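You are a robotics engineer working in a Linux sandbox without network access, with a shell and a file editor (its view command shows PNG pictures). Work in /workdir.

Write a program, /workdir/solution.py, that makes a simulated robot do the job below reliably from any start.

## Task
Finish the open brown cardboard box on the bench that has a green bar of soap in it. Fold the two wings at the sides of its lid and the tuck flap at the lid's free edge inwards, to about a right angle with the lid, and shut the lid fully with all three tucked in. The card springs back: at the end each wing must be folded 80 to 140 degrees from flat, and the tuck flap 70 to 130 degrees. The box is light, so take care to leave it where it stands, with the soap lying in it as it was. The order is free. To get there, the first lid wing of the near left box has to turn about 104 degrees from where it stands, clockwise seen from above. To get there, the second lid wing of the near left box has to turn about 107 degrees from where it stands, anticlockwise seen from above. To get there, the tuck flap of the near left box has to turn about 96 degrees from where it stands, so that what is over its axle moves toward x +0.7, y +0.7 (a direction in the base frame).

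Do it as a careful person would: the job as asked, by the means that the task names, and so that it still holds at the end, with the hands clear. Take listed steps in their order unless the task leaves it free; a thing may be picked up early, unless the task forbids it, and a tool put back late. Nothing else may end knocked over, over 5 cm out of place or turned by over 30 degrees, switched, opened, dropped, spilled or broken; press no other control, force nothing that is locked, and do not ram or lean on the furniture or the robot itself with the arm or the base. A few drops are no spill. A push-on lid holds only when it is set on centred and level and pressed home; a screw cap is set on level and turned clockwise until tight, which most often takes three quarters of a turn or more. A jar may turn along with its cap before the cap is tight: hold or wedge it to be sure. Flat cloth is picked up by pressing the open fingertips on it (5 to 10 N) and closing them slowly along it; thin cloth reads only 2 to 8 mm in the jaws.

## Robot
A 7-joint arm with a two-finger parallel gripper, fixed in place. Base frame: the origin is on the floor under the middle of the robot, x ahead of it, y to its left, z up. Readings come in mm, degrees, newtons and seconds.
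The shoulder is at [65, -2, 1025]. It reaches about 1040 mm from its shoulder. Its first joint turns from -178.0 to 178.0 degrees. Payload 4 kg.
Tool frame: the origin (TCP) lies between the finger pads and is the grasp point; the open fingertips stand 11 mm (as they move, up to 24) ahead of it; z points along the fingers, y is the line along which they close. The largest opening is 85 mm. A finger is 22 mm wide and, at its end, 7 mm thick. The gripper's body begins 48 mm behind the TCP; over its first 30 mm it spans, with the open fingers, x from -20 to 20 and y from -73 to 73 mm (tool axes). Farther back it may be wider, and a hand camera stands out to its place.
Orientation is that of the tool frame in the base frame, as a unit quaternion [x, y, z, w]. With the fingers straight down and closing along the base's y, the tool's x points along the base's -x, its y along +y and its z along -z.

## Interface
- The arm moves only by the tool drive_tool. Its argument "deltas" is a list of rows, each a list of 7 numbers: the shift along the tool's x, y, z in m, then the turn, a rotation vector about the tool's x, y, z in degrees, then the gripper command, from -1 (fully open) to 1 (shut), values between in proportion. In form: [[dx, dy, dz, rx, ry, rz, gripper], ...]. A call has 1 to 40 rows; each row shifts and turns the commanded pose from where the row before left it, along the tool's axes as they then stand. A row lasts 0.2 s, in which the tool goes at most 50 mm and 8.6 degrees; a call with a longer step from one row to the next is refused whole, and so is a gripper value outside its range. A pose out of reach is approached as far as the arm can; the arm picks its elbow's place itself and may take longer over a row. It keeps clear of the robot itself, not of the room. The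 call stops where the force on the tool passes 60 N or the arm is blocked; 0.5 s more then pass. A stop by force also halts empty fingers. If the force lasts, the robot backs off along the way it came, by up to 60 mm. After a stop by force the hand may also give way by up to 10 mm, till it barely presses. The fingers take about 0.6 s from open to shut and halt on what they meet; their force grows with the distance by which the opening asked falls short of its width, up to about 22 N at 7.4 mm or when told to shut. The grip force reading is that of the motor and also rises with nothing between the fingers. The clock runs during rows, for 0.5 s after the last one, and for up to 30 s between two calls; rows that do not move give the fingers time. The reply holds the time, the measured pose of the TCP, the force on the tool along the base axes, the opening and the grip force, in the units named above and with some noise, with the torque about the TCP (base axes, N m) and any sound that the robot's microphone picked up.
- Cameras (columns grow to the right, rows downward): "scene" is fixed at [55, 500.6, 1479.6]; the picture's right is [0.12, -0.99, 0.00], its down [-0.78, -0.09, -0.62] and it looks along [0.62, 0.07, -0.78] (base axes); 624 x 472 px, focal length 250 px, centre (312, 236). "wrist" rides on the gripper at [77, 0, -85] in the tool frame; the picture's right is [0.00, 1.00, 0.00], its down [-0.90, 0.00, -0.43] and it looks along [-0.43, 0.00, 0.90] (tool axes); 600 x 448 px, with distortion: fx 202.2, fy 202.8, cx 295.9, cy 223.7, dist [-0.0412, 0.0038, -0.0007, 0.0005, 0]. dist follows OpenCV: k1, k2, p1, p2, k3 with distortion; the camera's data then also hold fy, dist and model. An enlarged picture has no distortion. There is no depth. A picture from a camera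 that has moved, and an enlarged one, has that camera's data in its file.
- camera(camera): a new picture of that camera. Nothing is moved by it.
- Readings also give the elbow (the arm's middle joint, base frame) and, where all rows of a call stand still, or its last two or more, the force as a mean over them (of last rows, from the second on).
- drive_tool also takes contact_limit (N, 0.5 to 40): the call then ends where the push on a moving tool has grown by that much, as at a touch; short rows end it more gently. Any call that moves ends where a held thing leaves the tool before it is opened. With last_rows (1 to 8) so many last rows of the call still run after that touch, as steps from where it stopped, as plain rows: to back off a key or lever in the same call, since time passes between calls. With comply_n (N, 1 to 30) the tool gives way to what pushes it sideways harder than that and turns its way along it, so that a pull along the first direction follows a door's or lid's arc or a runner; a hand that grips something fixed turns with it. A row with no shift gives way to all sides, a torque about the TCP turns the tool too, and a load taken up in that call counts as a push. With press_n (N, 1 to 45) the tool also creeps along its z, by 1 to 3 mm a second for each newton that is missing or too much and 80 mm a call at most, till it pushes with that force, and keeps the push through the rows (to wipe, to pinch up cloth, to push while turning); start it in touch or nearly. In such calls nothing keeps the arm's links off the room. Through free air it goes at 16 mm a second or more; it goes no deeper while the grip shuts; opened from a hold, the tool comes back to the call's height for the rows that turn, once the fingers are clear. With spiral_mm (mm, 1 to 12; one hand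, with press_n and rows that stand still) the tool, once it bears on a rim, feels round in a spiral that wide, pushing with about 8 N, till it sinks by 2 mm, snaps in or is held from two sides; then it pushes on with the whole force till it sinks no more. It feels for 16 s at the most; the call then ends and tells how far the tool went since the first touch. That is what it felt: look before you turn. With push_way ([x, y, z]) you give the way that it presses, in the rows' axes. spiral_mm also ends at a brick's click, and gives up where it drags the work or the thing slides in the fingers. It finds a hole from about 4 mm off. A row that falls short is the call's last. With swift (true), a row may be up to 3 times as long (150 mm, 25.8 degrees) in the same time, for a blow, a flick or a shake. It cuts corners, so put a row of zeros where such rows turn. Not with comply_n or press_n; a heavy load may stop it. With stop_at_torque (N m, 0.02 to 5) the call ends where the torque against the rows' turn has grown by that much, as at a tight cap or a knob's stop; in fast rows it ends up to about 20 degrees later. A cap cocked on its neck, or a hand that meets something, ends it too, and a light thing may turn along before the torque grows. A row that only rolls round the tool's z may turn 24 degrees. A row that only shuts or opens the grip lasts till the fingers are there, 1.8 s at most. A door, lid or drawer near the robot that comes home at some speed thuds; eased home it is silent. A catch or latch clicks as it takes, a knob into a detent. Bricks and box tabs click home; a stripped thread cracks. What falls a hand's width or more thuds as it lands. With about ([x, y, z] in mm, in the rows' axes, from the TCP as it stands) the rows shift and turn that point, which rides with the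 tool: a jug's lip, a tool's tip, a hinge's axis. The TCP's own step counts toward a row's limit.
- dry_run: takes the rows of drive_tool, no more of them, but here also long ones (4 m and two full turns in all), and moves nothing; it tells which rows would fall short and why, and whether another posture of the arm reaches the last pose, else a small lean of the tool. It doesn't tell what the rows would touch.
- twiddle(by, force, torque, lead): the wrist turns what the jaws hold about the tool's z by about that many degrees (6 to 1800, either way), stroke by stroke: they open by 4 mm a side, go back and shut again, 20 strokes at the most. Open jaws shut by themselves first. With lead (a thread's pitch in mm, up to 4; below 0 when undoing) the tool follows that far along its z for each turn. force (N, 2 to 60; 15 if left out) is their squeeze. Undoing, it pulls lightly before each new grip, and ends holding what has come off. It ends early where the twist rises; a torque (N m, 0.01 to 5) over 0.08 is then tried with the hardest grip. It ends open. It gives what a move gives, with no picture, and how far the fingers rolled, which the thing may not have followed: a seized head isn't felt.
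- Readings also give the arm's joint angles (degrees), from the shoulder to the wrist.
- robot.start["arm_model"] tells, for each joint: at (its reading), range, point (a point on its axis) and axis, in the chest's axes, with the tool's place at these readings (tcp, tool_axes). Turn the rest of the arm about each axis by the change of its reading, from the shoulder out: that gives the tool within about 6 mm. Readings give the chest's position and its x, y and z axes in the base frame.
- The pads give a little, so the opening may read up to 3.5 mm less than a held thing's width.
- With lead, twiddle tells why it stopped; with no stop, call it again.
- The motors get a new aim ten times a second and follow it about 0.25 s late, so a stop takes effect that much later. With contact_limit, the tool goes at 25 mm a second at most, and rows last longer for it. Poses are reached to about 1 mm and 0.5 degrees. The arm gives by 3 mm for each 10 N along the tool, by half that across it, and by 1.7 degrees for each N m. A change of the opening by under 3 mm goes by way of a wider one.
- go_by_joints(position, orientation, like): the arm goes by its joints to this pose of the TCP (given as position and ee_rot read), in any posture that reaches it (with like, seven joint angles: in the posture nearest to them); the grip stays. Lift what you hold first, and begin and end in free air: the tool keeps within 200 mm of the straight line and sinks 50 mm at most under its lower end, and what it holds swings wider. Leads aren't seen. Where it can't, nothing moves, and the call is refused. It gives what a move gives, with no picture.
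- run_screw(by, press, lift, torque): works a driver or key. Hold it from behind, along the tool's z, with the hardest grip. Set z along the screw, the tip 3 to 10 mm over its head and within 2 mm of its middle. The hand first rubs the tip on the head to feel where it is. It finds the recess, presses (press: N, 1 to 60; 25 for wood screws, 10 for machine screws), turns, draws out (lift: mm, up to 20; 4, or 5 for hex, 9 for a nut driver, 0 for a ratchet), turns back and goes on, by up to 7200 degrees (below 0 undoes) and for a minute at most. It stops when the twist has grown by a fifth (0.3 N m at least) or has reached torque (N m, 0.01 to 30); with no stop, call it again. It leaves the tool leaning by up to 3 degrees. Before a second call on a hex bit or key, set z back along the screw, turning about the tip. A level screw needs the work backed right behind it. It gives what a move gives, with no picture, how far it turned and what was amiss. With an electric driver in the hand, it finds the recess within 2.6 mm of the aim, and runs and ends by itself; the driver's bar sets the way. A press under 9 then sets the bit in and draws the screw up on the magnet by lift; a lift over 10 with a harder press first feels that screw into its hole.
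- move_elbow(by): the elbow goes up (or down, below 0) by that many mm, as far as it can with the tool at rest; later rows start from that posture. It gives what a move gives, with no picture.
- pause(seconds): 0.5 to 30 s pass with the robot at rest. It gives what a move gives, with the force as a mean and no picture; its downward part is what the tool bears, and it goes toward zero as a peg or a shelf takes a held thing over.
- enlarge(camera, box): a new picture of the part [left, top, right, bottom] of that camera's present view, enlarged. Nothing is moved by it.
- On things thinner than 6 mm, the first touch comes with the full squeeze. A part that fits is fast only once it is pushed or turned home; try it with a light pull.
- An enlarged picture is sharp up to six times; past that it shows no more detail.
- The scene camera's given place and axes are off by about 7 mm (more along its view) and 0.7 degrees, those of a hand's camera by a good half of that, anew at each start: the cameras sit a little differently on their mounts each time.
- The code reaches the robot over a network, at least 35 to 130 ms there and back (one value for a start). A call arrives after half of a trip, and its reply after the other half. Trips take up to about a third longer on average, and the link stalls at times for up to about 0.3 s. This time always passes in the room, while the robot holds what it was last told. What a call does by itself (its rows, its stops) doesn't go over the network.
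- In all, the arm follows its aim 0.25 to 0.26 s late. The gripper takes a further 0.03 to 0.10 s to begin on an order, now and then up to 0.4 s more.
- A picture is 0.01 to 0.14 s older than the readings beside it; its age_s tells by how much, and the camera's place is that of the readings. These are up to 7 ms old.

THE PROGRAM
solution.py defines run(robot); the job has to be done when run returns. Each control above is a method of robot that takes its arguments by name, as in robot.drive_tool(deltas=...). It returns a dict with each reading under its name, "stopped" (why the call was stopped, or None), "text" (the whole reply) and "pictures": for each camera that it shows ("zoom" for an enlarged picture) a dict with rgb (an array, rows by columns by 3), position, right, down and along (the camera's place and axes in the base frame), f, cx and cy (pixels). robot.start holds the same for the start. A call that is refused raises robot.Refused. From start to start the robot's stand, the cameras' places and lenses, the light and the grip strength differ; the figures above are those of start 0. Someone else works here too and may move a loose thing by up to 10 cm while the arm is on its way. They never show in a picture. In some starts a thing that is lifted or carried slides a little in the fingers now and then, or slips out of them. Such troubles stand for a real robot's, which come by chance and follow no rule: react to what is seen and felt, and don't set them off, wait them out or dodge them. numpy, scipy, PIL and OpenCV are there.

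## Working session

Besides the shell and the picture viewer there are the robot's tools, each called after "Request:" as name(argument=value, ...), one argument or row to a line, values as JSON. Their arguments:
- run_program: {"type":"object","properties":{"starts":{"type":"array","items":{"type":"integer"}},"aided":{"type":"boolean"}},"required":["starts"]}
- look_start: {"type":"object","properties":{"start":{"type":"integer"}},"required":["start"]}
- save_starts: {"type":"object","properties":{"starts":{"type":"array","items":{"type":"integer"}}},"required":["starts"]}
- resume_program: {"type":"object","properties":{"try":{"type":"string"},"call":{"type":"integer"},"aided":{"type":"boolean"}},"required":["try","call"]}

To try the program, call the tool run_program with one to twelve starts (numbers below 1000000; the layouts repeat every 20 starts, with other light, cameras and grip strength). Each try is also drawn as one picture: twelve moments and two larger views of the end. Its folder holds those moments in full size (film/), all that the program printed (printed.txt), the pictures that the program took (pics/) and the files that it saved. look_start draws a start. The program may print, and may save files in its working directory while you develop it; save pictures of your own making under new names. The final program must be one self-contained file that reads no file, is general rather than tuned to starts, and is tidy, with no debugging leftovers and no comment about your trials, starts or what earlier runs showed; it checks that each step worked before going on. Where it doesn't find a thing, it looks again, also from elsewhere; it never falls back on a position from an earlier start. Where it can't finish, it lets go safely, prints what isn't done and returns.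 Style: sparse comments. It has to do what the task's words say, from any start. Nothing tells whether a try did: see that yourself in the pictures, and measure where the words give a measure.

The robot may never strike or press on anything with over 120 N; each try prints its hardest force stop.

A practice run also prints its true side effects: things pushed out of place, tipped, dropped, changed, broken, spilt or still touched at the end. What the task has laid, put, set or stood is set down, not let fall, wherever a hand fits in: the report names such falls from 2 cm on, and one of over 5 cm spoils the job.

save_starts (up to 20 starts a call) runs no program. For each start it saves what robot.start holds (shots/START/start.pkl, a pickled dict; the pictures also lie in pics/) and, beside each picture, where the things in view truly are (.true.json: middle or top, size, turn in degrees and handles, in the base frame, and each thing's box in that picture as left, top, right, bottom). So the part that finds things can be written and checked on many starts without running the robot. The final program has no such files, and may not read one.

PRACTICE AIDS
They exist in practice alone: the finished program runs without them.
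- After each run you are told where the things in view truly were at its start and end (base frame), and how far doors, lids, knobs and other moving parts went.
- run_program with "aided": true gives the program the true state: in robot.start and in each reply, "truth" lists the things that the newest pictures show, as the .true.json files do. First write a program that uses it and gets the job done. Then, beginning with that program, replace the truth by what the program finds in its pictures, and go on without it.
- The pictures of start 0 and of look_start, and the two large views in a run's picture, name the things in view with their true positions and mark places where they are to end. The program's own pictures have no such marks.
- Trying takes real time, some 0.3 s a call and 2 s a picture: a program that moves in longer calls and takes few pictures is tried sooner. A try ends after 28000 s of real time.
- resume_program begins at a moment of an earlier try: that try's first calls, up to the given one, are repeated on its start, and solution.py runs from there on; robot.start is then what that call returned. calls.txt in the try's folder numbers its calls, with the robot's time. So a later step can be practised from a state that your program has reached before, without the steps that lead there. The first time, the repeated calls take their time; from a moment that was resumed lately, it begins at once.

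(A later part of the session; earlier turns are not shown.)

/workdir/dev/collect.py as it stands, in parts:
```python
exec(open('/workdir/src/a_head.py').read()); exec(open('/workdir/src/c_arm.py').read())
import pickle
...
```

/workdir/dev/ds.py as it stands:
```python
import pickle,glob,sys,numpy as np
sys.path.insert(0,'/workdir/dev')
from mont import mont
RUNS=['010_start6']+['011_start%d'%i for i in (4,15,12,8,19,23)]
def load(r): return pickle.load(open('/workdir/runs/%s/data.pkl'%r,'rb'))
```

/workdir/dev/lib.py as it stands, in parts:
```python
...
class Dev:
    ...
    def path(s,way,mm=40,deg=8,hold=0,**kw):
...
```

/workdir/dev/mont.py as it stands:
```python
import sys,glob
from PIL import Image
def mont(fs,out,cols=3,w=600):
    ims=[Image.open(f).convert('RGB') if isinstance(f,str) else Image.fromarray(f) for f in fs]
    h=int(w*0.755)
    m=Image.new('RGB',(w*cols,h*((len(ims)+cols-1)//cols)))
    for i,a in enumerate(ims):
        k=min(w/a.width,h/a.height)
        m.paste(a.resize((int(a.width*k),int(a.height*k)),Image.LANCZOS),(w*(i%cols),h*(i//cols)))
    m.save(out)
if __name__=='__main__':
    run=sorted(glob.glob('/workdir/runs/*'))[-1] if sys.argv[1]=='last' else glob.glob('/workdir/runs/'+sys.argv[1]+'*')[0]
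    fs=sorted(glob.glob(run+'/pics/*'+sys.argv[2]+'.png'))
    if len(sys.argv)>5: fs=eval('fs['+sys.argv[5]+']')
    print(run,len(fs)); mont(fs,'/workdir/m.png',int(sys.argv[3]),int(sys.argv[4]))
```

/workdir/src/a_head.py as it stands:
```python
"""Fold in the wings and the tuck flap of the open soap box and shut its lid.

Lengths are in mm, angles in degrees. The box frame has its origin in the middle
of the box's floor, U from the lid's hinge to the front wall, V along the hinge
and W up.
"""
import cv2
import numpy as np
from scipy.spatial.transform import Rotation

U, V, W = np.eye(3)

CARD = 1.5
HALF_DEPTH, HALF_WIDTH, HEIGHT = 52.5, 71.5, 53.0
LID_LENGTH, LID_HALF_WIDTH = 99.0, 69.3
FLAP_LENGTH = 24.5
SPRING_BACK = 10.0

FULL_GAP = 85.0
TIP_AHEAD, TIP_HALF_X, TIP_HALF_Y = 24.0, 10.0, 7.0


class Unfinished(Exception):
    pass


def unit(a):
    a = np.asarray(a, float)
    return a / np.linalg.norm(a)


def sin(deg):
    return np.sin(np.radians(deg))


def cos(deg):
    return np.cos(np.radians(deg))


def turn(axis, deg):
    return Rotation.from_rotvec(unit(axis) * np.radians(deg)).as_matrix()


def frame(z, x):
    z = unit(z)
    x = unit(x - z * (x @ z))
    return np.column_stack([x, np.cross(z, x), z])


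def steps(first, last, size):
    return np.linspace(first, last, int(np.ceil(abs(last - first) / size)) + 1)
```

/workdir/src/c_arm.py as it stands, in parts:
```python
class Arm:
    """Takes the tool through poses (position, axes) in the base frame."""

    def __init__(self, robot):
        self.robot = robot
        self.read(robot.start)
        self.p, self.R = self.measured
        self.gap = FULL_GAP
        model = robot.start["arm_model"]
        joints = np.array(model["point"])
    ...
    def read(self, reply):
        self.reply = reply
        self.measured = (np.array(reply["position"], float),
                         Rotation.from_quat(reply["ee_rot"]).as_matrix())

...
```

View /workdir/m.png

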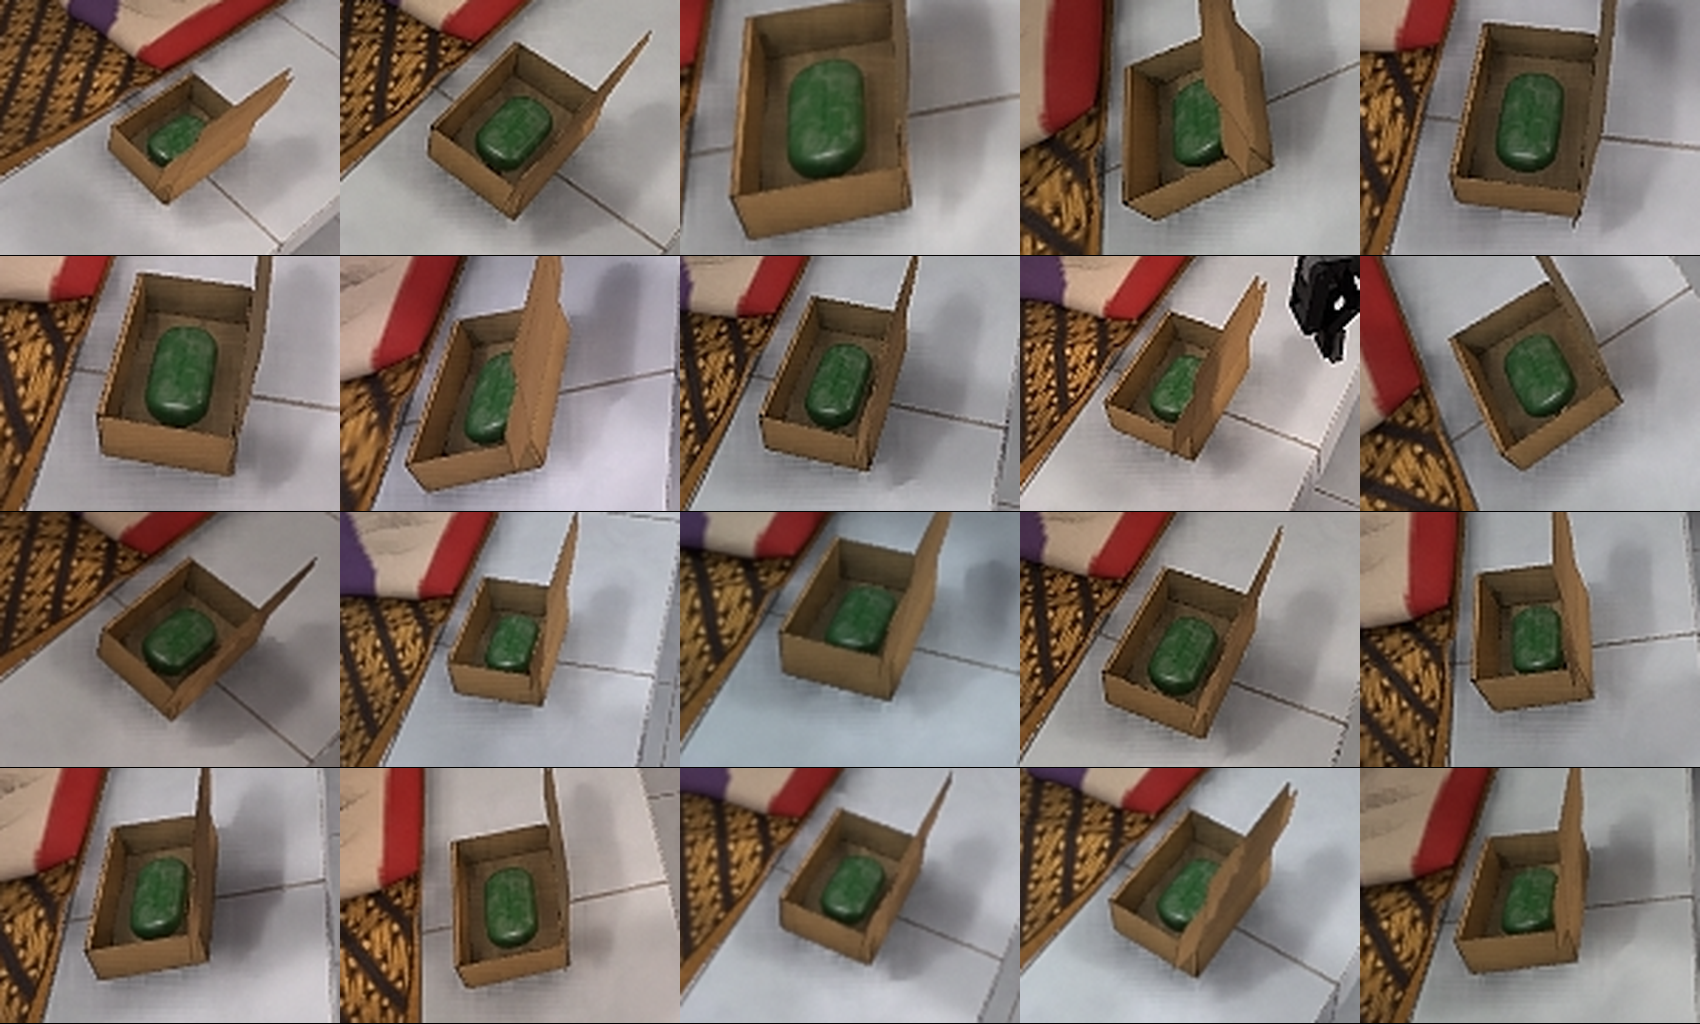

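```bash
cd /workdir && cat > src/b_vision.py <<'E'


def rectangle(left, right, low, high):
    return [(left, low), (right, low), (right, high), (left, high)]


# Anticlockwise outlines of the panels. The last one only hides the tray's inside.
OUTLINES = [np.array(outline, float) for outline in (
    rectangle(-HALF_WIDTH, HALF_WIDTH, -CARD / 2, HEIGHT + CARD),
    rectangle(-HALF_DEPTH, HALF_DEPTH, -CARD / 2, HEIGHT),
    rectangle(-HALF_DEPTH, HALF_DEPTH, -CARD / 2, HEIGHT),
    rectangle(-HALF_WIDTH, HALF_WIDTH, -CARD / 2, HEIGHT),
    rectangle(-LID_HALF_WIDTH, LID_HALF_WIDTH, 0, LID_LENGTH),
    FLAP_OUTLINE, WING_OUTLINE, WING_OUTLINE,
    rectangle(-HALF_DEPTH, HALF_DEPTH, -HALF_WIDTH, HALF_WIDTH))]


def sample_edges(spacing=4.0):
    rows = []
    for panel, outline in enumerate(OUTLINES[:-1]):
        for a, b in zip(outline, np.roll(outline, -1, axis=0)):
            count = int(np.linalg.norm(b - a) / spacing)
            x, y = unit(b - a)
            rows += [(panel, *(a + (b - a) * (i + 0.5) / count), y, -x) for i in range(count)]
    rows = np.array(rows)
    return rows[:, 0].astype(int), rows[:, 1:3], rows[:, 3:]


EDGE_PANEL, EDGE_POINT, EDGE_OUTWARD = sample_edges()

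# The state: the box's place, its creases' angles, and the error of the hand camera's mount.
X, Y, Z, YAW, BACK, LID, FLAP, LEFT, RIGHT = range(9)
MOUNT = slice(9, 15)
WING = {1: LEFT, -1: RIGHT}


class Box:
    """The lid's angle counts from upright, the flap's and the wings' from flat."""

    def __init__(self, state):
        self.state = np.array(state, float)
        self.origin = self.state[:3]
        self.axes = turn(W, self.state[YAW])
        self.lid, self.flap = self.state[LID], self.state[FLAP]
        self.hinge = self.at(-HALF_DEPTH, 0, 0) + HEIGHT * self.tilted(self.state[BACK])[:, 2]

    def at(self, *place):
        return self.origin + self.axes @ place

    def tilted(self, angle):
        return self.axes @ turn(V, angle)

    def wing(self, side):
        return self.state[WING[side]]

    def changed(self, index, value):
        state = self.state.copy()
        state[index] = value
        return Box(state)

    def panels(self):
        u, v, w = self.axes.T
        lid = self.tilted(self.lid)
        panels = [(self.at(HALF_DEPTH, 0, 0), v, w),
                  (self.at(0, HALF_WIDTH, 0), u, w),
                  (self.at(0, -HALF_WIDTH, 0), u, w),
                  (self.at(-HALF_DEPTH, 0, 0), v, self.tilted(self.state[BACK])[:, 2]),
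                  (self.hinge, v, lid[:, 2]),
                  (self.hinge + LID_LENGTH * lid[:, 2], v, self.tilted(self.lid + self.flap)[:, 2])]
        for side in WING:
            radial = lid @ [sin(self.wing(side)), side * cos(self.wing(side)), 0]
            panels.append((self.hinge + side * LID_HALF_WIDTH * v, radial, lid[:, 2]))
        panels.append((self.at(0, 0, HEIGHT - 6), u, v))
        origins, a, b = np.array(panels).transpose(1, 0, 2)
        return origins, np.stack([a, b, np.cross(a, b)], axis=1)

    def edges(self):
        """Points on the panels' edges, with each one's way out of its panel and the panel's normal."""
        origins, axes = (part[EDGE_PANEL] for part in self.panels())
        return (origins + np.einsum("ni,nij->nj", EDGE_POINT, axes[:, :2]),
                np.einsum("ni,nij->nj", EDGE_OUTWARD, axes[:, :2]), axes[:, 2])

    def hides(self, points, eye):
        hidden = np.zeros(len(points), bool)
        distance = np.linalg.norm(points - eye, axis=1)
        for origin, axes, outline in zip(*self.panels(), OUTLINES):
            local, start = (points - origin) @ axes.T, axes @ (eye - origin)
            share = start[2] / (start[2] - local[:, 2] + 1e-9)
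            hit = (start + share[:, None] * (local - start))[:, None, :2] - outline
            sides = np.roll(outline, -1, axis=0) - outline
            inside = (sides[:, 0] * hit[..., 1] > sides[:, 1] * hit[..., 0]).all(axis=1)
            hidden |= inside & (share > 0) & ((1 - share) * distance > 4)
        return hidden


class View:
    """A picture free of distortion, with maps of what has the colour of soap and of card."""

    def __init__(self, picture):
        self.place = np.array(picture["position"], float)
        self.axes = np.column_stack([picture[name] for name in ("right", "down", "along")])
        self.f, self.centre = picture["f"], np.array([picture["cx"], picture["cy"]]) - 0.5
        rgb = cv2.GaussianBlur(picture["rgb"].astype(np.float32), (0, 0), 0.7)
        logs = np.log(rgb + 8)
        pale = (np.ptp(logs, axis=2) < 0.35) & (rgb.min(axis=2) > 70)
        if pale.mean() > 0.02:
            logs -= np.median(logs[pale], axis=0)
        red, green, blue = logs.transpose(2, 0, 1)
        self.green = green - np.maximum(red, blue) > 0.15
        self.brown = np.clip((red - blue - 0.15) / 0.3, 0, 1)
        soap = cv2.morphologyEx(self.green.astype(np.uint8), cv2.MORPH_CLOSE, np.ones((15, 15)))
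        self.maps = np.dstack([rgb, np.maximum(self.brown, cv2.dilate(soap, np.ones((5, 5))))])

    def pose(self, box):
        mount = box.state[MOUNT]
        return (self.place + self.axes @ mount[:3],
                self.axes @ Rotation.from_rotvec(np.radians(mount[3:])).as_matrix())

    def project(self, points, box):
        eye, axes = self.pose(box)
        local = (points - eye) @ axes
        return self.centre + self.f * local[..., :2] / np.maximum(local[..., 2:], 1)

    def soaps(self):
        """Places of green patches ringed by brown, ranged by their size, the likeliest first."""
        count, labels, stats, middles = cv2.connectedComponentsWithStats(self.green.astype(np.uint8))
        found = []
        for label in range(1, count):
            area = stats[label, cv2.CC_STAT_AREA]
            ray = np.append((middles[label] - self.centre) / self.f, 1)
            depth = self.f * np.sqrt(SOAP_AREA * np.linalg.norm(ray) / area)
            if depth > 2000:
                continue
            away = cv2.distanceTransform((labels != label).astype(np.uint8), cv2.DIST_L2, 3)
            ring = self.brown[(away > 0.08 * np.sqrt(area)) & (away < 0.3 * np.sqrt(area))].mean()
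            if ring > 0.6:
                found.append((ring, self.place + self.axes @ ray * depth))
        return [place for _, place in sorted(found, key=lambda item: -item[0])]

    def outline(self, box):
        """The edge points in sight: indices, faces of the card, pixels, outward ways and weights."""
        eye = self.pose(box)[0]
        points, outward, normal = box.edges()
        tangent = np.cross(normal, outward)
        across = np.cross(tangent, points - eye)
        across *= np.sign((across * outward).sum(axis=1))[:, None]
        face = np.sign((across * normal).sum(axis=1))[:, None] * CARD / 2
        points = points + face * normal
        pixels = self.project(points, box)
        way = (self.project(points + tangent, box) - pixels) @ [[0, 1], [-1, 0]]
        way /= np.linalg.norm(way, axis=1, keepdims=True) + 1e-9
        way *= np.sign(((self.project(points + 1e-3 * across, box) - pixels) * way).sum(axis=1))[:, None]
        weight = np.linalg.norm(across, axis=1) / np.linalg.norm(points - eye, axis=1)
        framed = ((pixels > 4) & (pixels < np.array(self.green.shape[::-1]) - 5)).all(axis=1)
        seen = np.flatnonzero(framed & ~box.hides(points, eye))
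        return seen, face[seen], pixels[seen], way[seen], weight[seen]

    def find_edges(self, pixels, way, reach):
        """How far out from each pixel a card edge lies, and how clear it is (0 to 1)."""
        if not len(pixels):
            return np.zeros(0), np.zeros(0)
        offsets = np.arange(-reach - 3, reach + 4)
        lines = pixels[:, None] + offsets[:, None] * way[:, None]
        aside = (way @ [[0, 1], [-1, 0]])[:, None]
        values = np.mean([lookup(self.maps, lines + k * aside) for k in (-2, 0, 2)], axis=0)
        rgb, card = values[..., :3], values[..., 3]
        slope = np.linalg.norm(rgb[:, 3:-1] - rgb[:, 1:-3], axis=2)
        before, peak, after = slope[:, :-2], slope[:, 1:-1], slope[:, 2:]
        light = (rgb[:, :-6] + rgb[:, 6:]).mean(axis=2) / 2 + 25
        clarity = (np.clip(peak / light / 0.25 - 0.15, 0, 1) * (peak >= before) * (peak > after)
                   * np.maximum(card[:, :-6], card[:, 1:-5]) * (1 - 0.65 * card[:, 6:]))
        shift = offsets[3:-3] + (after - before) / (2 * np.maximum(2 * peak - before - after, 1e-6))
        clarity *= np.exp(-0.5 * (shift / reach) ** 2)
        best = np.arange(len(pixels)), clarity.argmax(axis=1)
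        return np.clip(shift[best], -reach, reach), clarity[best]


def lookup(image, pixels):
    return cv2.remap(image, pixels.astype(np.float32), None, cv2.INTER_LINEAR,
                     borderMode=cv2.BORDER_REPLICATE)


def agreement(box, views, reach=2):
    total = 0.0
    for view in views:
        _, _, pixels, way, weight = view.outline(box)
        total += weight @ (view.find_edges(pixels, way, reach)[1] - 0.15)
    return total


def refine(box, views, prior, spread, reaches):
    """Robust Gauss-Newton fit of the state to the edges; spread says how firm the prior is."""
    for reach in reaches:
        matches, weights = [], []
        for view in views:
            seen, face, pixels, way, weight = view.outline(box)
            shift, clarity = view.find_edges(pixels, way, reach)
            matches.append((view, seen, face, pixels + shift[:, None] * way, way))
            weights.append(weight * clarity)

        def misses(trial):
            points, _, normal = trial.edges()
            return np.concatenate([
                ((view.project(points[seen] + face * normal[seen], trial) - goal) * way).sum(axis=1)
                for view, seen, face, goal, way in matches])

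        miss = misses(box)
        slopes = np.column_stack([(misses(Box(box.state + 0.1 * e)) - miss) / 0.1 for e in np.eye(15)])
        step = np.zeros(15)
        for scale in (reach, reach / 2, reach / 3, reach / 4):
            weight = np.concatenate(weights) / (1 + ((miss + slopes @ step) / scale) ** 2) / 4
            step = -np.linalg.solve(slopes.T * weight @ slopes + np.diag(spread ** -2.0),
                                    slopes.T * weight @ miss + (box.state - prior) / spread ** 2)
        box = Box(box.state + step)
    return box
E
python3 - <<'E'
s=open('/workdir/src/a_head.py').read()
s=s.replace("SPRING_BACK = 10.0\n","""FLAP_OUTLINE = [(-72, 0), (72, 0), (71.5, 19), (68, FLAP_LENGTH), (-68, FLAP_LENGTH), (-71.5, 19)]
WING_OUTLINE = [(0, 4), (36.5, 7), (36.5, 68), (32, 76), (0, 90)]
SOAP_AREA = 4300.0
SPRING_BACK = 10.0
""")
open('/workdir/src/a_head.py','w').write(s)
E
cat > dev/vt.py <<'E'
import sys; sys.path.insert(0,'/workdir/dev')
from ds import *
import time
exec(open('/workdir/src/a_head.py').read()); exec(open('/workdir/src/b_vision.py').read())
np.set_printoptions(precision=1,suppress=True,linewidth=200)
def truth_state(t):
    g=lambda k:np.array(t[k]['pivot'])
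    v=unit((g('first lid wing')-g('second lid wing'))*[1,1,0]); u=np.cross(v,W)
    back=t['back wall']['now']-90 if 'back wall' in t else 0
    if 'cardboard box' in t: o=np.array(t['cardboard box']['centre'],float); yaw=t['cardboard box']['yaw']
    else: o=g('lid')+u*(52.5-53*sin(back)); yaw=np.degrees(np.arctan2(u[1],u[0]))
    o[2]=720.75
    return np.array([*o,yaw,back,t['lid']['now']+back,t['tuck flap']['now'],t['first lid wing']['now'],t['second lid wing']['now'],0,0,0,0,0,0])
def looks(r):
    d=load(r); out=[]; T={}
    for tag,p,P,R,tr in d:
        T.update(tr)
        if out and out[-1][0]==tag: out[-1][1].append(p); out[-1][2]=truth_state(T)
        else: out.append([tag,[p],truth_state(T)])
    return out
def draw(p,box,k=2,reach=2):
    v=View(p); im=cv2.resize(p['rgb'],None,fx=k,fy=k,interpolation=cv2.INTER_CUBIC)
    im=(255*(im/255.)**0.7).astype(np.uint8)
    seen,face,px,way,w=v.outline(box); sh,cl=v.find_edges(px,way,reach)
    for q,c in zip(px,cl):
        cv2.circle(im,tuple(np.round(((q+0.5)*k-0.5)*16).astype(int)),20,(255,0,0) if c<0.1 else (0,255,255) if c<0.45 else (0,0,255),-1,cv2.LINE_AA,4)
    return im
E
cat > dev/t1.py <<'E'
exec(open('/workdir/dev/vt.py').read())
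spread=np.array([30,30,30,10,3,20,20,20,20,4,4,4,.5,.5,.5])
for r in RUNS:
    print(r)
    for tag,ps,ts in looks(r):
        if len(ps)<3: continue
        t=time.time(); vs=[View(p) for p in ps]
        b=refine(Box(ts),vs,ts,spread,(14,10,7,5,3,2,2))
        print('  %-7s'%tag,b.state[:9]-ts[:9],b.state[9:12],b.state[12:].round(2).tolist(),'%.0f %.2fs'%(agreement(b,vs),time.time()-t))
        if r==RUNS[1] and tag=='init': i1=[draw(p,b) for p in ps[:2]]
        if r==RUNS[1] and tag=='flap': i2=[draw(p,b) for p in ps[:2]]
mont(i1+i2,'/workdir/m.png',2,1000)
E
python3 dev/t1.py
```

```text
010_start6
  init    [ 0.5  0.3 -1.1 -0.1 -1.1  0.2 -1.6 -2.  -2. ] [-1.1 -4.4  2.9] [0.13, 0.06, -0.4] 400 0.66s
  wing1   [-0.  -1.   2.8 -0.3 -0.6  0.2 -1.7  0.4 -3.2] [ 1.1 -1.6  1. ] [0.25, -0.46, -0.1] 439 0.67s
  wing-1  [ 0.1 -0.5 -1.5  0.3 -0.9  0.1 -1.4 -0.8  0. ] [-2.8 -3.3  4.7] [0.41, 0.41, -0.3] 428 0.59s
  pre     [-0.1  0.1  0.8 -0.7 -1.   0.3 -1.7 -0.4 -0.9] [-1.1 -2.   2.9] [0.36, -0.0, -0.21] 401 0.70s
  flap    [-0.1 -0.  -2.7 -0.5 -0.7 -0.1 -0.2 -0.9 -1.5] [-0.8 -4.9  5.3] [0.27, -0.02, -0.37] 465 0.69s
  shut    [ -1.   -2.4   0.4  -1.    5.4   0.9 -28.6   8.3  11.4] [ 1.2 -8.3 15.9] [0.07, -0.26, 0.07] 411 0.64s
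011_start4
  init    [ 0.8 -0.3 -0.1 -0.6 -0.9  0.3 -1.6 -2.2 -2.4] [-2.4  0.4  1.8] [-0.25, -0.19, -0.16] 449 0.65s
  wing1   [ 0.7 -0.4  0.4 -0.7 -0.8  0.3 -1.5 -0.  -2.9] [-1.8  0.9  2.1] [-0.16, -0.21, -0.49] 460 0.77s
  wing-1  [ 0.3 -1.2 -0.2  0.3 -1.   0.2 -1.6 -0.7 -0.1] [-4.5  2.5  3.3] [0.13, 0.25, -0.38] 454 0.79s
  pre     [-0.1 -1.  -0.1 -0.9 -0.8  0.4 -2.  -0.1 -1. ] [-2.3  2.5  3. ] [0.21, -0.19, -0.22] 442 0.55s
  flap    [-0.2 -1.   0.3 -0.9 -0.8 -0.1 -0.2 -0.9 -1.3] [-2.5  1.5  2.6] [-0.01, -0.16, -0.21] 500 0.45s
  shut    [ -1.5  -2.5   2.4  -1.1   3.3  -0.7 -31.4   0.1  -0.6] [-2.1 -6.   8.2] [-1.15, -0.23, -0.07] 445 0.63s
011_start15
  init    [-0.2  0.9 -0.  -0.1 -1.   0.2 -1.6 -2.3 -2.5] [-5.9 -1.9  3.7] [0.1, 0.08, 0.25] 438 0.77s
  wing1   [-0.6  0.3  1.1 -0.9 -0.5  0.2 -1.7  0.6 -3. ] [-4.  -0.5  3.3] [0.26, -0.4, 0.48] 459 0.79s
  wing-1  [-0.9 -0.2  1.6  0.5 -0.8  0.3 -1.3 -0.8 -0.4] [-7.5  0.9  3.6] [0.4, 0.32, 0.16] 449 0.52s
  pre     [ 0.2 -0.4  0.  -0.8 -0.8  0.4 -1.9 -0.6 -0.8] [-5.9  0.3  4.6] [0.54, 0.04, 0.37] 439 0.67s
  flap    [ 0.   0.4  0.8 -0.7 -0.7 -0.  -0.1 -1.  -1. ] [-5.6  0.1  4.2] [0.4, -0.01, 0.34] 497 0.63s
  shut    [ -0.8  -0.2   1.4  -0.6   0.1  -1.7 -44.6 -35.2  -0.8] [-4.6 -3.1  5.2] [-0.06, -0.12, 0.17] 511 0.52s
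011_start12
  init    [ 0.6 -0.1  0.8 -0.2 -1.2  0.3 -1.7 -2.4 -2.3] [-1.   5.   1.7] [-0.02, -0.03, -0.2] 418 0.50s
  wing1   [ 0.7 -1.4  2.3 -0.2 -0.6  0.2 -1.5  0.2 -2.4] [0.6 7.  1.1] [0.17, -0.28, -0.22] 436 0.48s
  wing-1  [ 0.6 -0.3  1.3 -0.  -0.7  0.1 -1.3 -0.6 -0.3] [-2.1  7.4  2.8] [0.43, 0.12, -0.11] 416 0.73s
  pre     [ 0.6 -0.4 -0.  -0.4 -1.1  0.3 -1.7 -0.4 -1.3] [-0.5  6.7  3.2] [0.41, -0.13, -0.18] 432 0.73s
  flap    [ 0.6 -0.5 -0.8 -0.5 -0.8  0.   0.3 -0.9 -1.3] [-0.  5.  4.] [0.26, -0.2, -0.09] 490 0.78s
  shut    [  0.5  -0.4   2.3  -0.5  -0.2  -1.9 -36.2  -3.3  -0.7] [-0.4  4.   3.3] [-0.16, -0.15, -0.15] 522 0.44s
011_start8
  init    [ 0.5  0.6 -0.8  0.1 -1.   0.2 -1.7 -2.2 -2.4] [ 2.7 -5.  -6.6] [0.05, 0.28, 0.1] 454 0.56s
  wing1   [ 0.1 -0.4  2.3  0.2 -0.5  0.3 -1.8  1.  -3.5] [ 4.9 -2.1 -7.5] [0.15, -0.01, 0.11] 468 0.57s
  wing-1  [ 0.4  0.4  3.3 -0.3 -0.9 -0.  -1.3 -0.6 -0.3] [ 2.4 -0.2 -8.6] [0.43, 0.24, 0.28] 474 0.59s
  pre     [ 0.7  0.1  0.6 -0.1 -1.   0.3 -1.6 -0.7 -0.6] [ 2.9 -2.1 -6.6] [0.4, 0.24, 0.16] 456 0.52s
  flap    [ 0.8 -0.1  1.2  0.  -1.   0.1  0.1 -1.1 -1.3] [ 3.4 -3.1 -7.1] [0.18, 0.24, 0.02] 504 0.56s
  shut    [ -1.1  -2.    1.8  -0.1   4.   -0.  -41.6   4.2   1.6] [ 3.3 -7.9  3.3] [-0.21, 0.23, 0.13] 392 0.48s
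011_start19
  init    [-0.1  1.  -0.3  0.  -1.3  0.3 -1.8 -2.2 -2.8] [3.2 4.  6.7] [0.14, -0.01, -0.17] 395 0.48s
  wing1   [-0.2  0.4  1.7 -0.7 -0.8  0.3 -1.6 -0.2 -2.9] [4.5 5.4 5.3] [0.15, -0.34, -0.11] 413 0.66s
  wing-1  [-2.8  0.3  5.3 -0.  -0.6  0.2 -1.1 -0.7 -0.1] [0.4 9.4 3.5] [0.43, 0.17, -0.45] 418 0.54s
  pre     [ 0.2  0.1 -1.4  0.4 -0.9  0.3 -1.7 -0.  -1.1] [3.2 5.1 8.5] [0.57, -0.01, -0.34] 417 0.60s
  flap    [ 0.2  0.1 -2.   0.3 -0.9  0.  -0.  -1.5 -1. ] [3.4 3.6 8.9] [0.37, -0.05, -0.17] 480 0.43s
  shut    [ -1.2   0.1   2.6   0.3   0.4  -1.7 -34.1  -5.8  -3.2] [2.3 2.5 8.1] [-0.2, 0.07, 0.07] 503 0.51s
011_start23
  init    [ 0.4  0.8 -1.3 -0.  -0.8  0.2 -1.9 -2.2 -2.5] [-1.2 -4.5  3. ] [0.14, -0.06, 0.11] 441 0.75s
  wing1   [ 0.9  0.8  0.1 -0.7 -1.2  0.2 -1.7 -0.1 -1.7] [-0.2 -3.4  2.3] [0.21, -0.34, 0.21] 416 0.50s
  wing-1  [-0.2  0.8  0.9  0.3 -0.9  0.2 -1.5 -0.8 -0.4] [-3.  -2.3  2.4] [0.29, 0.27, 0.03] 458 0.46s
  pre     [ 1.   0.9 -0.3 -0.3 -1.1  0.3 -2.2 -0.6 -1. ] [-1.4 -2.7  3. ] [0.36, -0.04, 0.01] 438 0.44s
  flap    [ 0.8  0.6  0.6 -0.2 -0.7 -0.1  0.  -1.2 -1. ] [-1.4 -2.9  2.5] [0.25, -0.05, 0.09] 516 0.44s
  shut    [ -0.3   0.6   0.3  -0.1   0.4  -1.  -41.3  -3.   -6.6] [-0.9 -2.4  5.9] [0.68, -0.06, -0.03] 524 0.74s
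```

View /workdir/m.png

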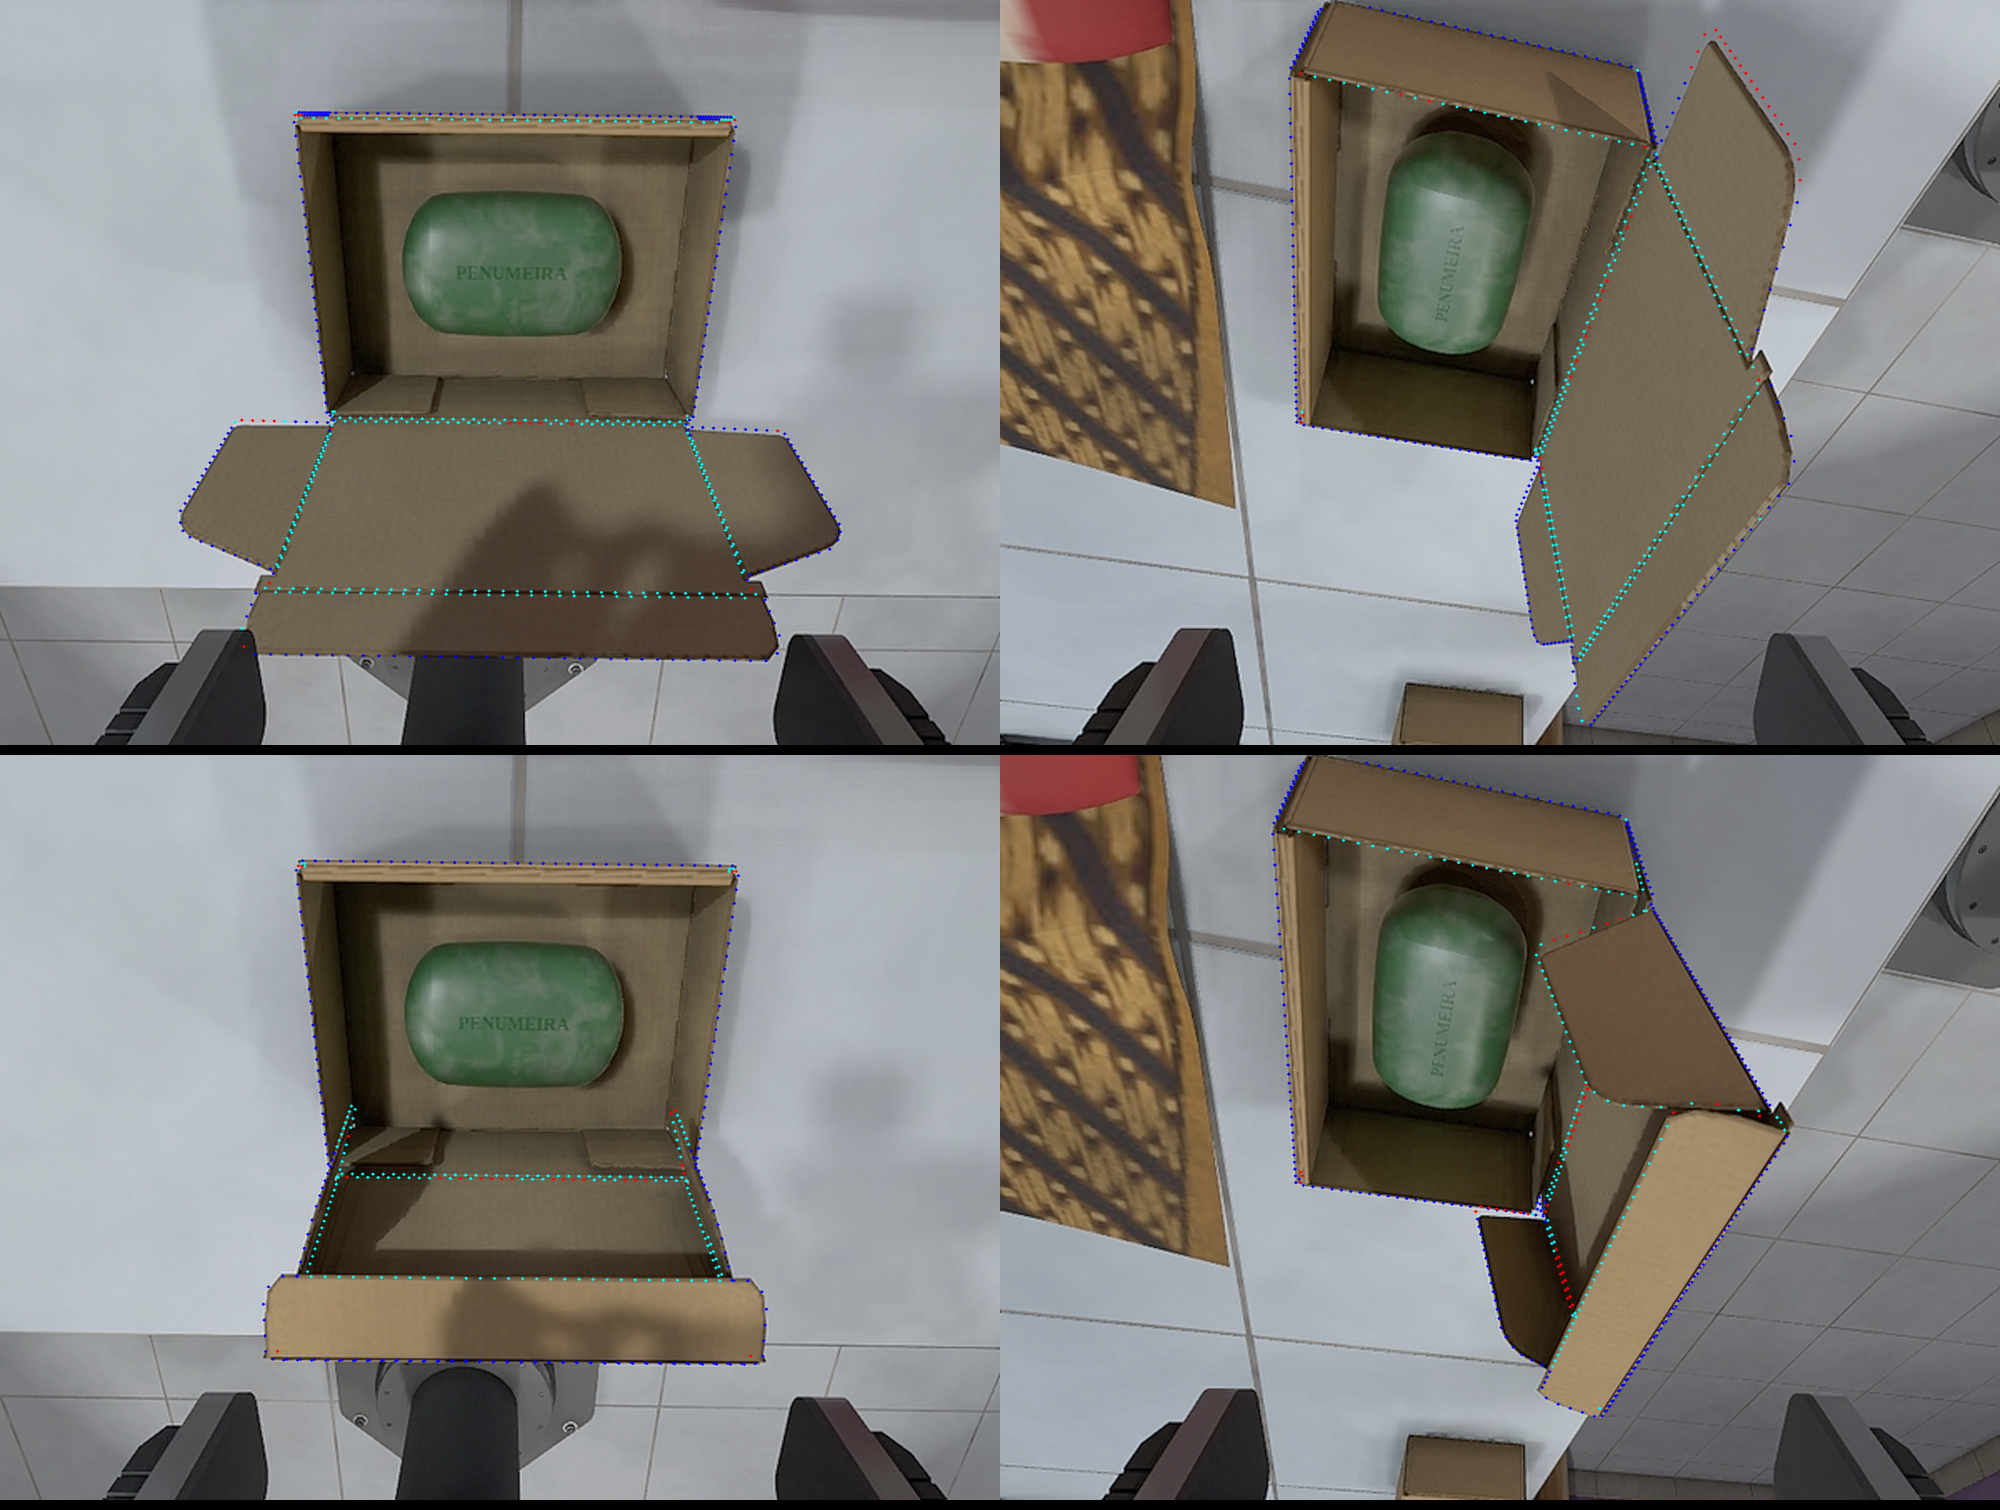

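```bash
cd /workdir && cat > dev/t2.py <<'E'
exec(open('/workdir/dev/vt.py').read())
spread=np.array([30,30,30,10,.3,.3,.3,.3,.3,4,4,4,.5,.5,.5])
N=len(EDGE_PANEL); num=np.zeros(N); den=np.zeros(N)
for r in RUNS:
    for tag,ps,ts in looks(r):
        if len(ps)<3 or tag=='shut': continue
        vs=[View(p) for p in ps]
        b=refine(Box(ts),vs,ts,spread,(14,7,4,2,2))
        for v in vs:
            seen,face,px,way,w=v.outline(b); sh,cl=v.find_edges(px,way,5)
            P,O,Nn=b.edges(); k=((v.project(P[seen]+O[seen],b)-v.project(P[seen],b))*way).sum(1)
            ww=w*cl*(cl>0.45)
            np.add.at(num,seen,ww*k*sh); np.add.at(den,seen,ww*k*k)
for p in range(8):
    print('panel',p)
    idx=np.flatnonzero(EDGE_PANEL==p)
    keys=[tuple(np.round(EDGE_OUTWARD[i],3)) for i in idx]
    for k in dict.fromkeys(keys):
        ii=[i for i,kk in zip(idx,keys) if kk==k]
        parts=np.array_split(np.array(ii),min(len(ii),4))
        print('   out',np.array(k).round(2).tolist(),' '.join('(%.0f,%.0f):%.1f[%.0f]'%(*EDGE_POINT[q].mean(0),num[q].sum()/(den[q].sum()+1e-6),den[q].sum()) for q in parts))
E
python3 dev/t2.py
```

```text
panel 0
   out [0.0, -1.0] (-53,-1):1.9[0] (-16,-1):-1.6[0] (20,-1):-0.0[0] (55,-1):0.6[0]
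   out [1.0, -0.0] (72,8):-0.2[28] (72,23):-0.3[38] (72,35):-0.3[48] (72,48):-0.4[54]
   out [0.0, 1.0] (53,54):0.0[72] (16,54):-0.2[62] (-20,54):0.4[61] (-55,54):1.0[61]
   out [-1.0, -0.0] (-72,46):-0.3[54] (-72,31):-0.3[35] (-72,18):-0.4[24] (-72,6):-0.4[13]
panel 1
   out [0.0, -1.0] (-38,-1):-0.4[98] (-10,-1):-0.3[94] (16,-1):-0.4[70] (40,-1):-0.6[51]
   out [1.0, -0.0] (52,8):0.2[159] (52,22):0.3[184] (52,34):0.4[240] (52,47):0.7[320]
   out [0.0, 1.0] (38,53):-0.3[312] (10,53):-0.3[308] (-16,53):-0.3[219] (-40,53):-0.4[155]
   out [-1.0, -0.0] (-52,45):0.3[202] (-52,30):0.6[106] (-52,18):0.5[97] (-52,5):-0.4[75]
panel 2
   out [0.0, -1.0] (-38,-1):-0.4[89] (-10,-1):-0.3[92] (16,-1):-0.2[68] (40,-1):-0.5[45]
   out [1.0, -0.0] (52,8):0.4[163] (52,22):0.5[174] (52,34):0.5[219] (52,47):0.9[293]
   out [0.0, 1.0] (38,53):-0.2[321] (10,53):-0.1[307] (-16,53):-0.1[223] (-40,53):-0.3[176]
   out [-1.0, -0.0] (-52,45):0.4[197] (-52,30):0.7[105] (-52,18):0.5[96] (-52,5):-0.3[75]
panel 3
   out [0.0, -1.0] (-53,-1):0.0[0] (-16,-1):0.0[0] (20,-1):0.0[0] (55,-1):0.0[0]
   out [1.0, -0.0] (72,8):0.0[58] (72,22):-0.1[52] (72,34):-0.2[58] (72,47):-0.6[82]
   out [0.0, 1.0] (53,53):-2.0[14] (16,53):0.0[0] (-20,53):-4.2[0] (-55,53):-2.4[10]
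   out [-1.0, -0.0] (-72,45):-0.4[102] (-72,30):-0.2[49] (-72,18):-0.1[44] (-72,5):0.0[36]
panel 4
   out [0.0, -1.0] (-51,0):0.6[6] (-14,0):0.0[0] (20,0):0.0[0] (53,0):0.5[9]
   out [1.0, -0.0] (69,12):0.2[285] (69,37):0.3[307] (69,62):0.4[429] (69,87):0.6[611]
   out [0.0, 1.0] (51,99):0.0[361] (14,99):0.0[340] (-20,99):-0.2[313] (-53,99):-0.1[348]
   out [-1.0, -0.0] (-69,87):0.5[527] (-69,62):0.3[342] (-69,37):0.2[245] (-69,12):0.3[260]
panel 5
   out [0.0, -1.0] (-54,0):0.2[665] (-18,0):0.1[579] (18,0):0.3[556] (54,0):0.3[619]
   out [1.0, 0.03] (72,2):-0.4[192] (72,7):-0.3[202] (72,12):-0.4[207] (72,17):-1.0[194]
   out [0.84, 0.54] (70,22):-1.0[197]
   out [0.0, 1.0] (50,24):0.2[1530] (14,24):0.0[1468] (-20,24):0.0[1212] (-52,24):0.0[1358]
   out [-0.84, 0.54] (-70,22):-0.9[231]
   out [-1.0, 0.03] (-72,17):-0.8[212] (-72,12):-0.2[217] (-72,7):-0.1[206] (-72,2):-0.2[196]
panel 6
   out [0.08, -1.0] (6,4):-2.8[73] (16,5):-3.9[43] (24,6):-4.8[36] (32,7):-5.5[15]
   out [1.0, -0.0] (36,15):-0.6[119] (36,31):-0.5[240] (36,48):-0.4[281] (36,62):-0.5[239]
   out [0.87, 0.49] (35,70):-0.1[74] (33,74):0.0[77]
   out [0.4, 0.92] (28,78):0.3[143] (20,81):0.6[133] (12,85):0.6[120] (4,88):0.6[115]
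   out [-1.0, -0.0] (0,78):0.2[628] (0,55):0.3[418] (0,35):0.4[342] (0,14):0.4[278]
panel 7
   out [0.08, -1.0] (6,4):-2.7[98] (16,5):-3.9[64] (24,6):-4.7[55] (32,7):-5.5[26]
   out [1.0, -0.0] (36,15):-0.7[197] (36,31):-0.6[381] (36,48):-0.5[448] (36,62):-0.5[387]
   out [0.87, 0.49] (35,70):-0.1[122] (33,74):0.1[129]
   out [0.4, 0.92] (28,78):0.3[215] (20,81):0.5[207] (12,85):0.6[194] (4,88):0.7[179]
   out [-1.0, -0.0] (0,78):0.0[466] (0,55):0.1[299] (0,35):0.2[248] (0,14):0.3[202]
```

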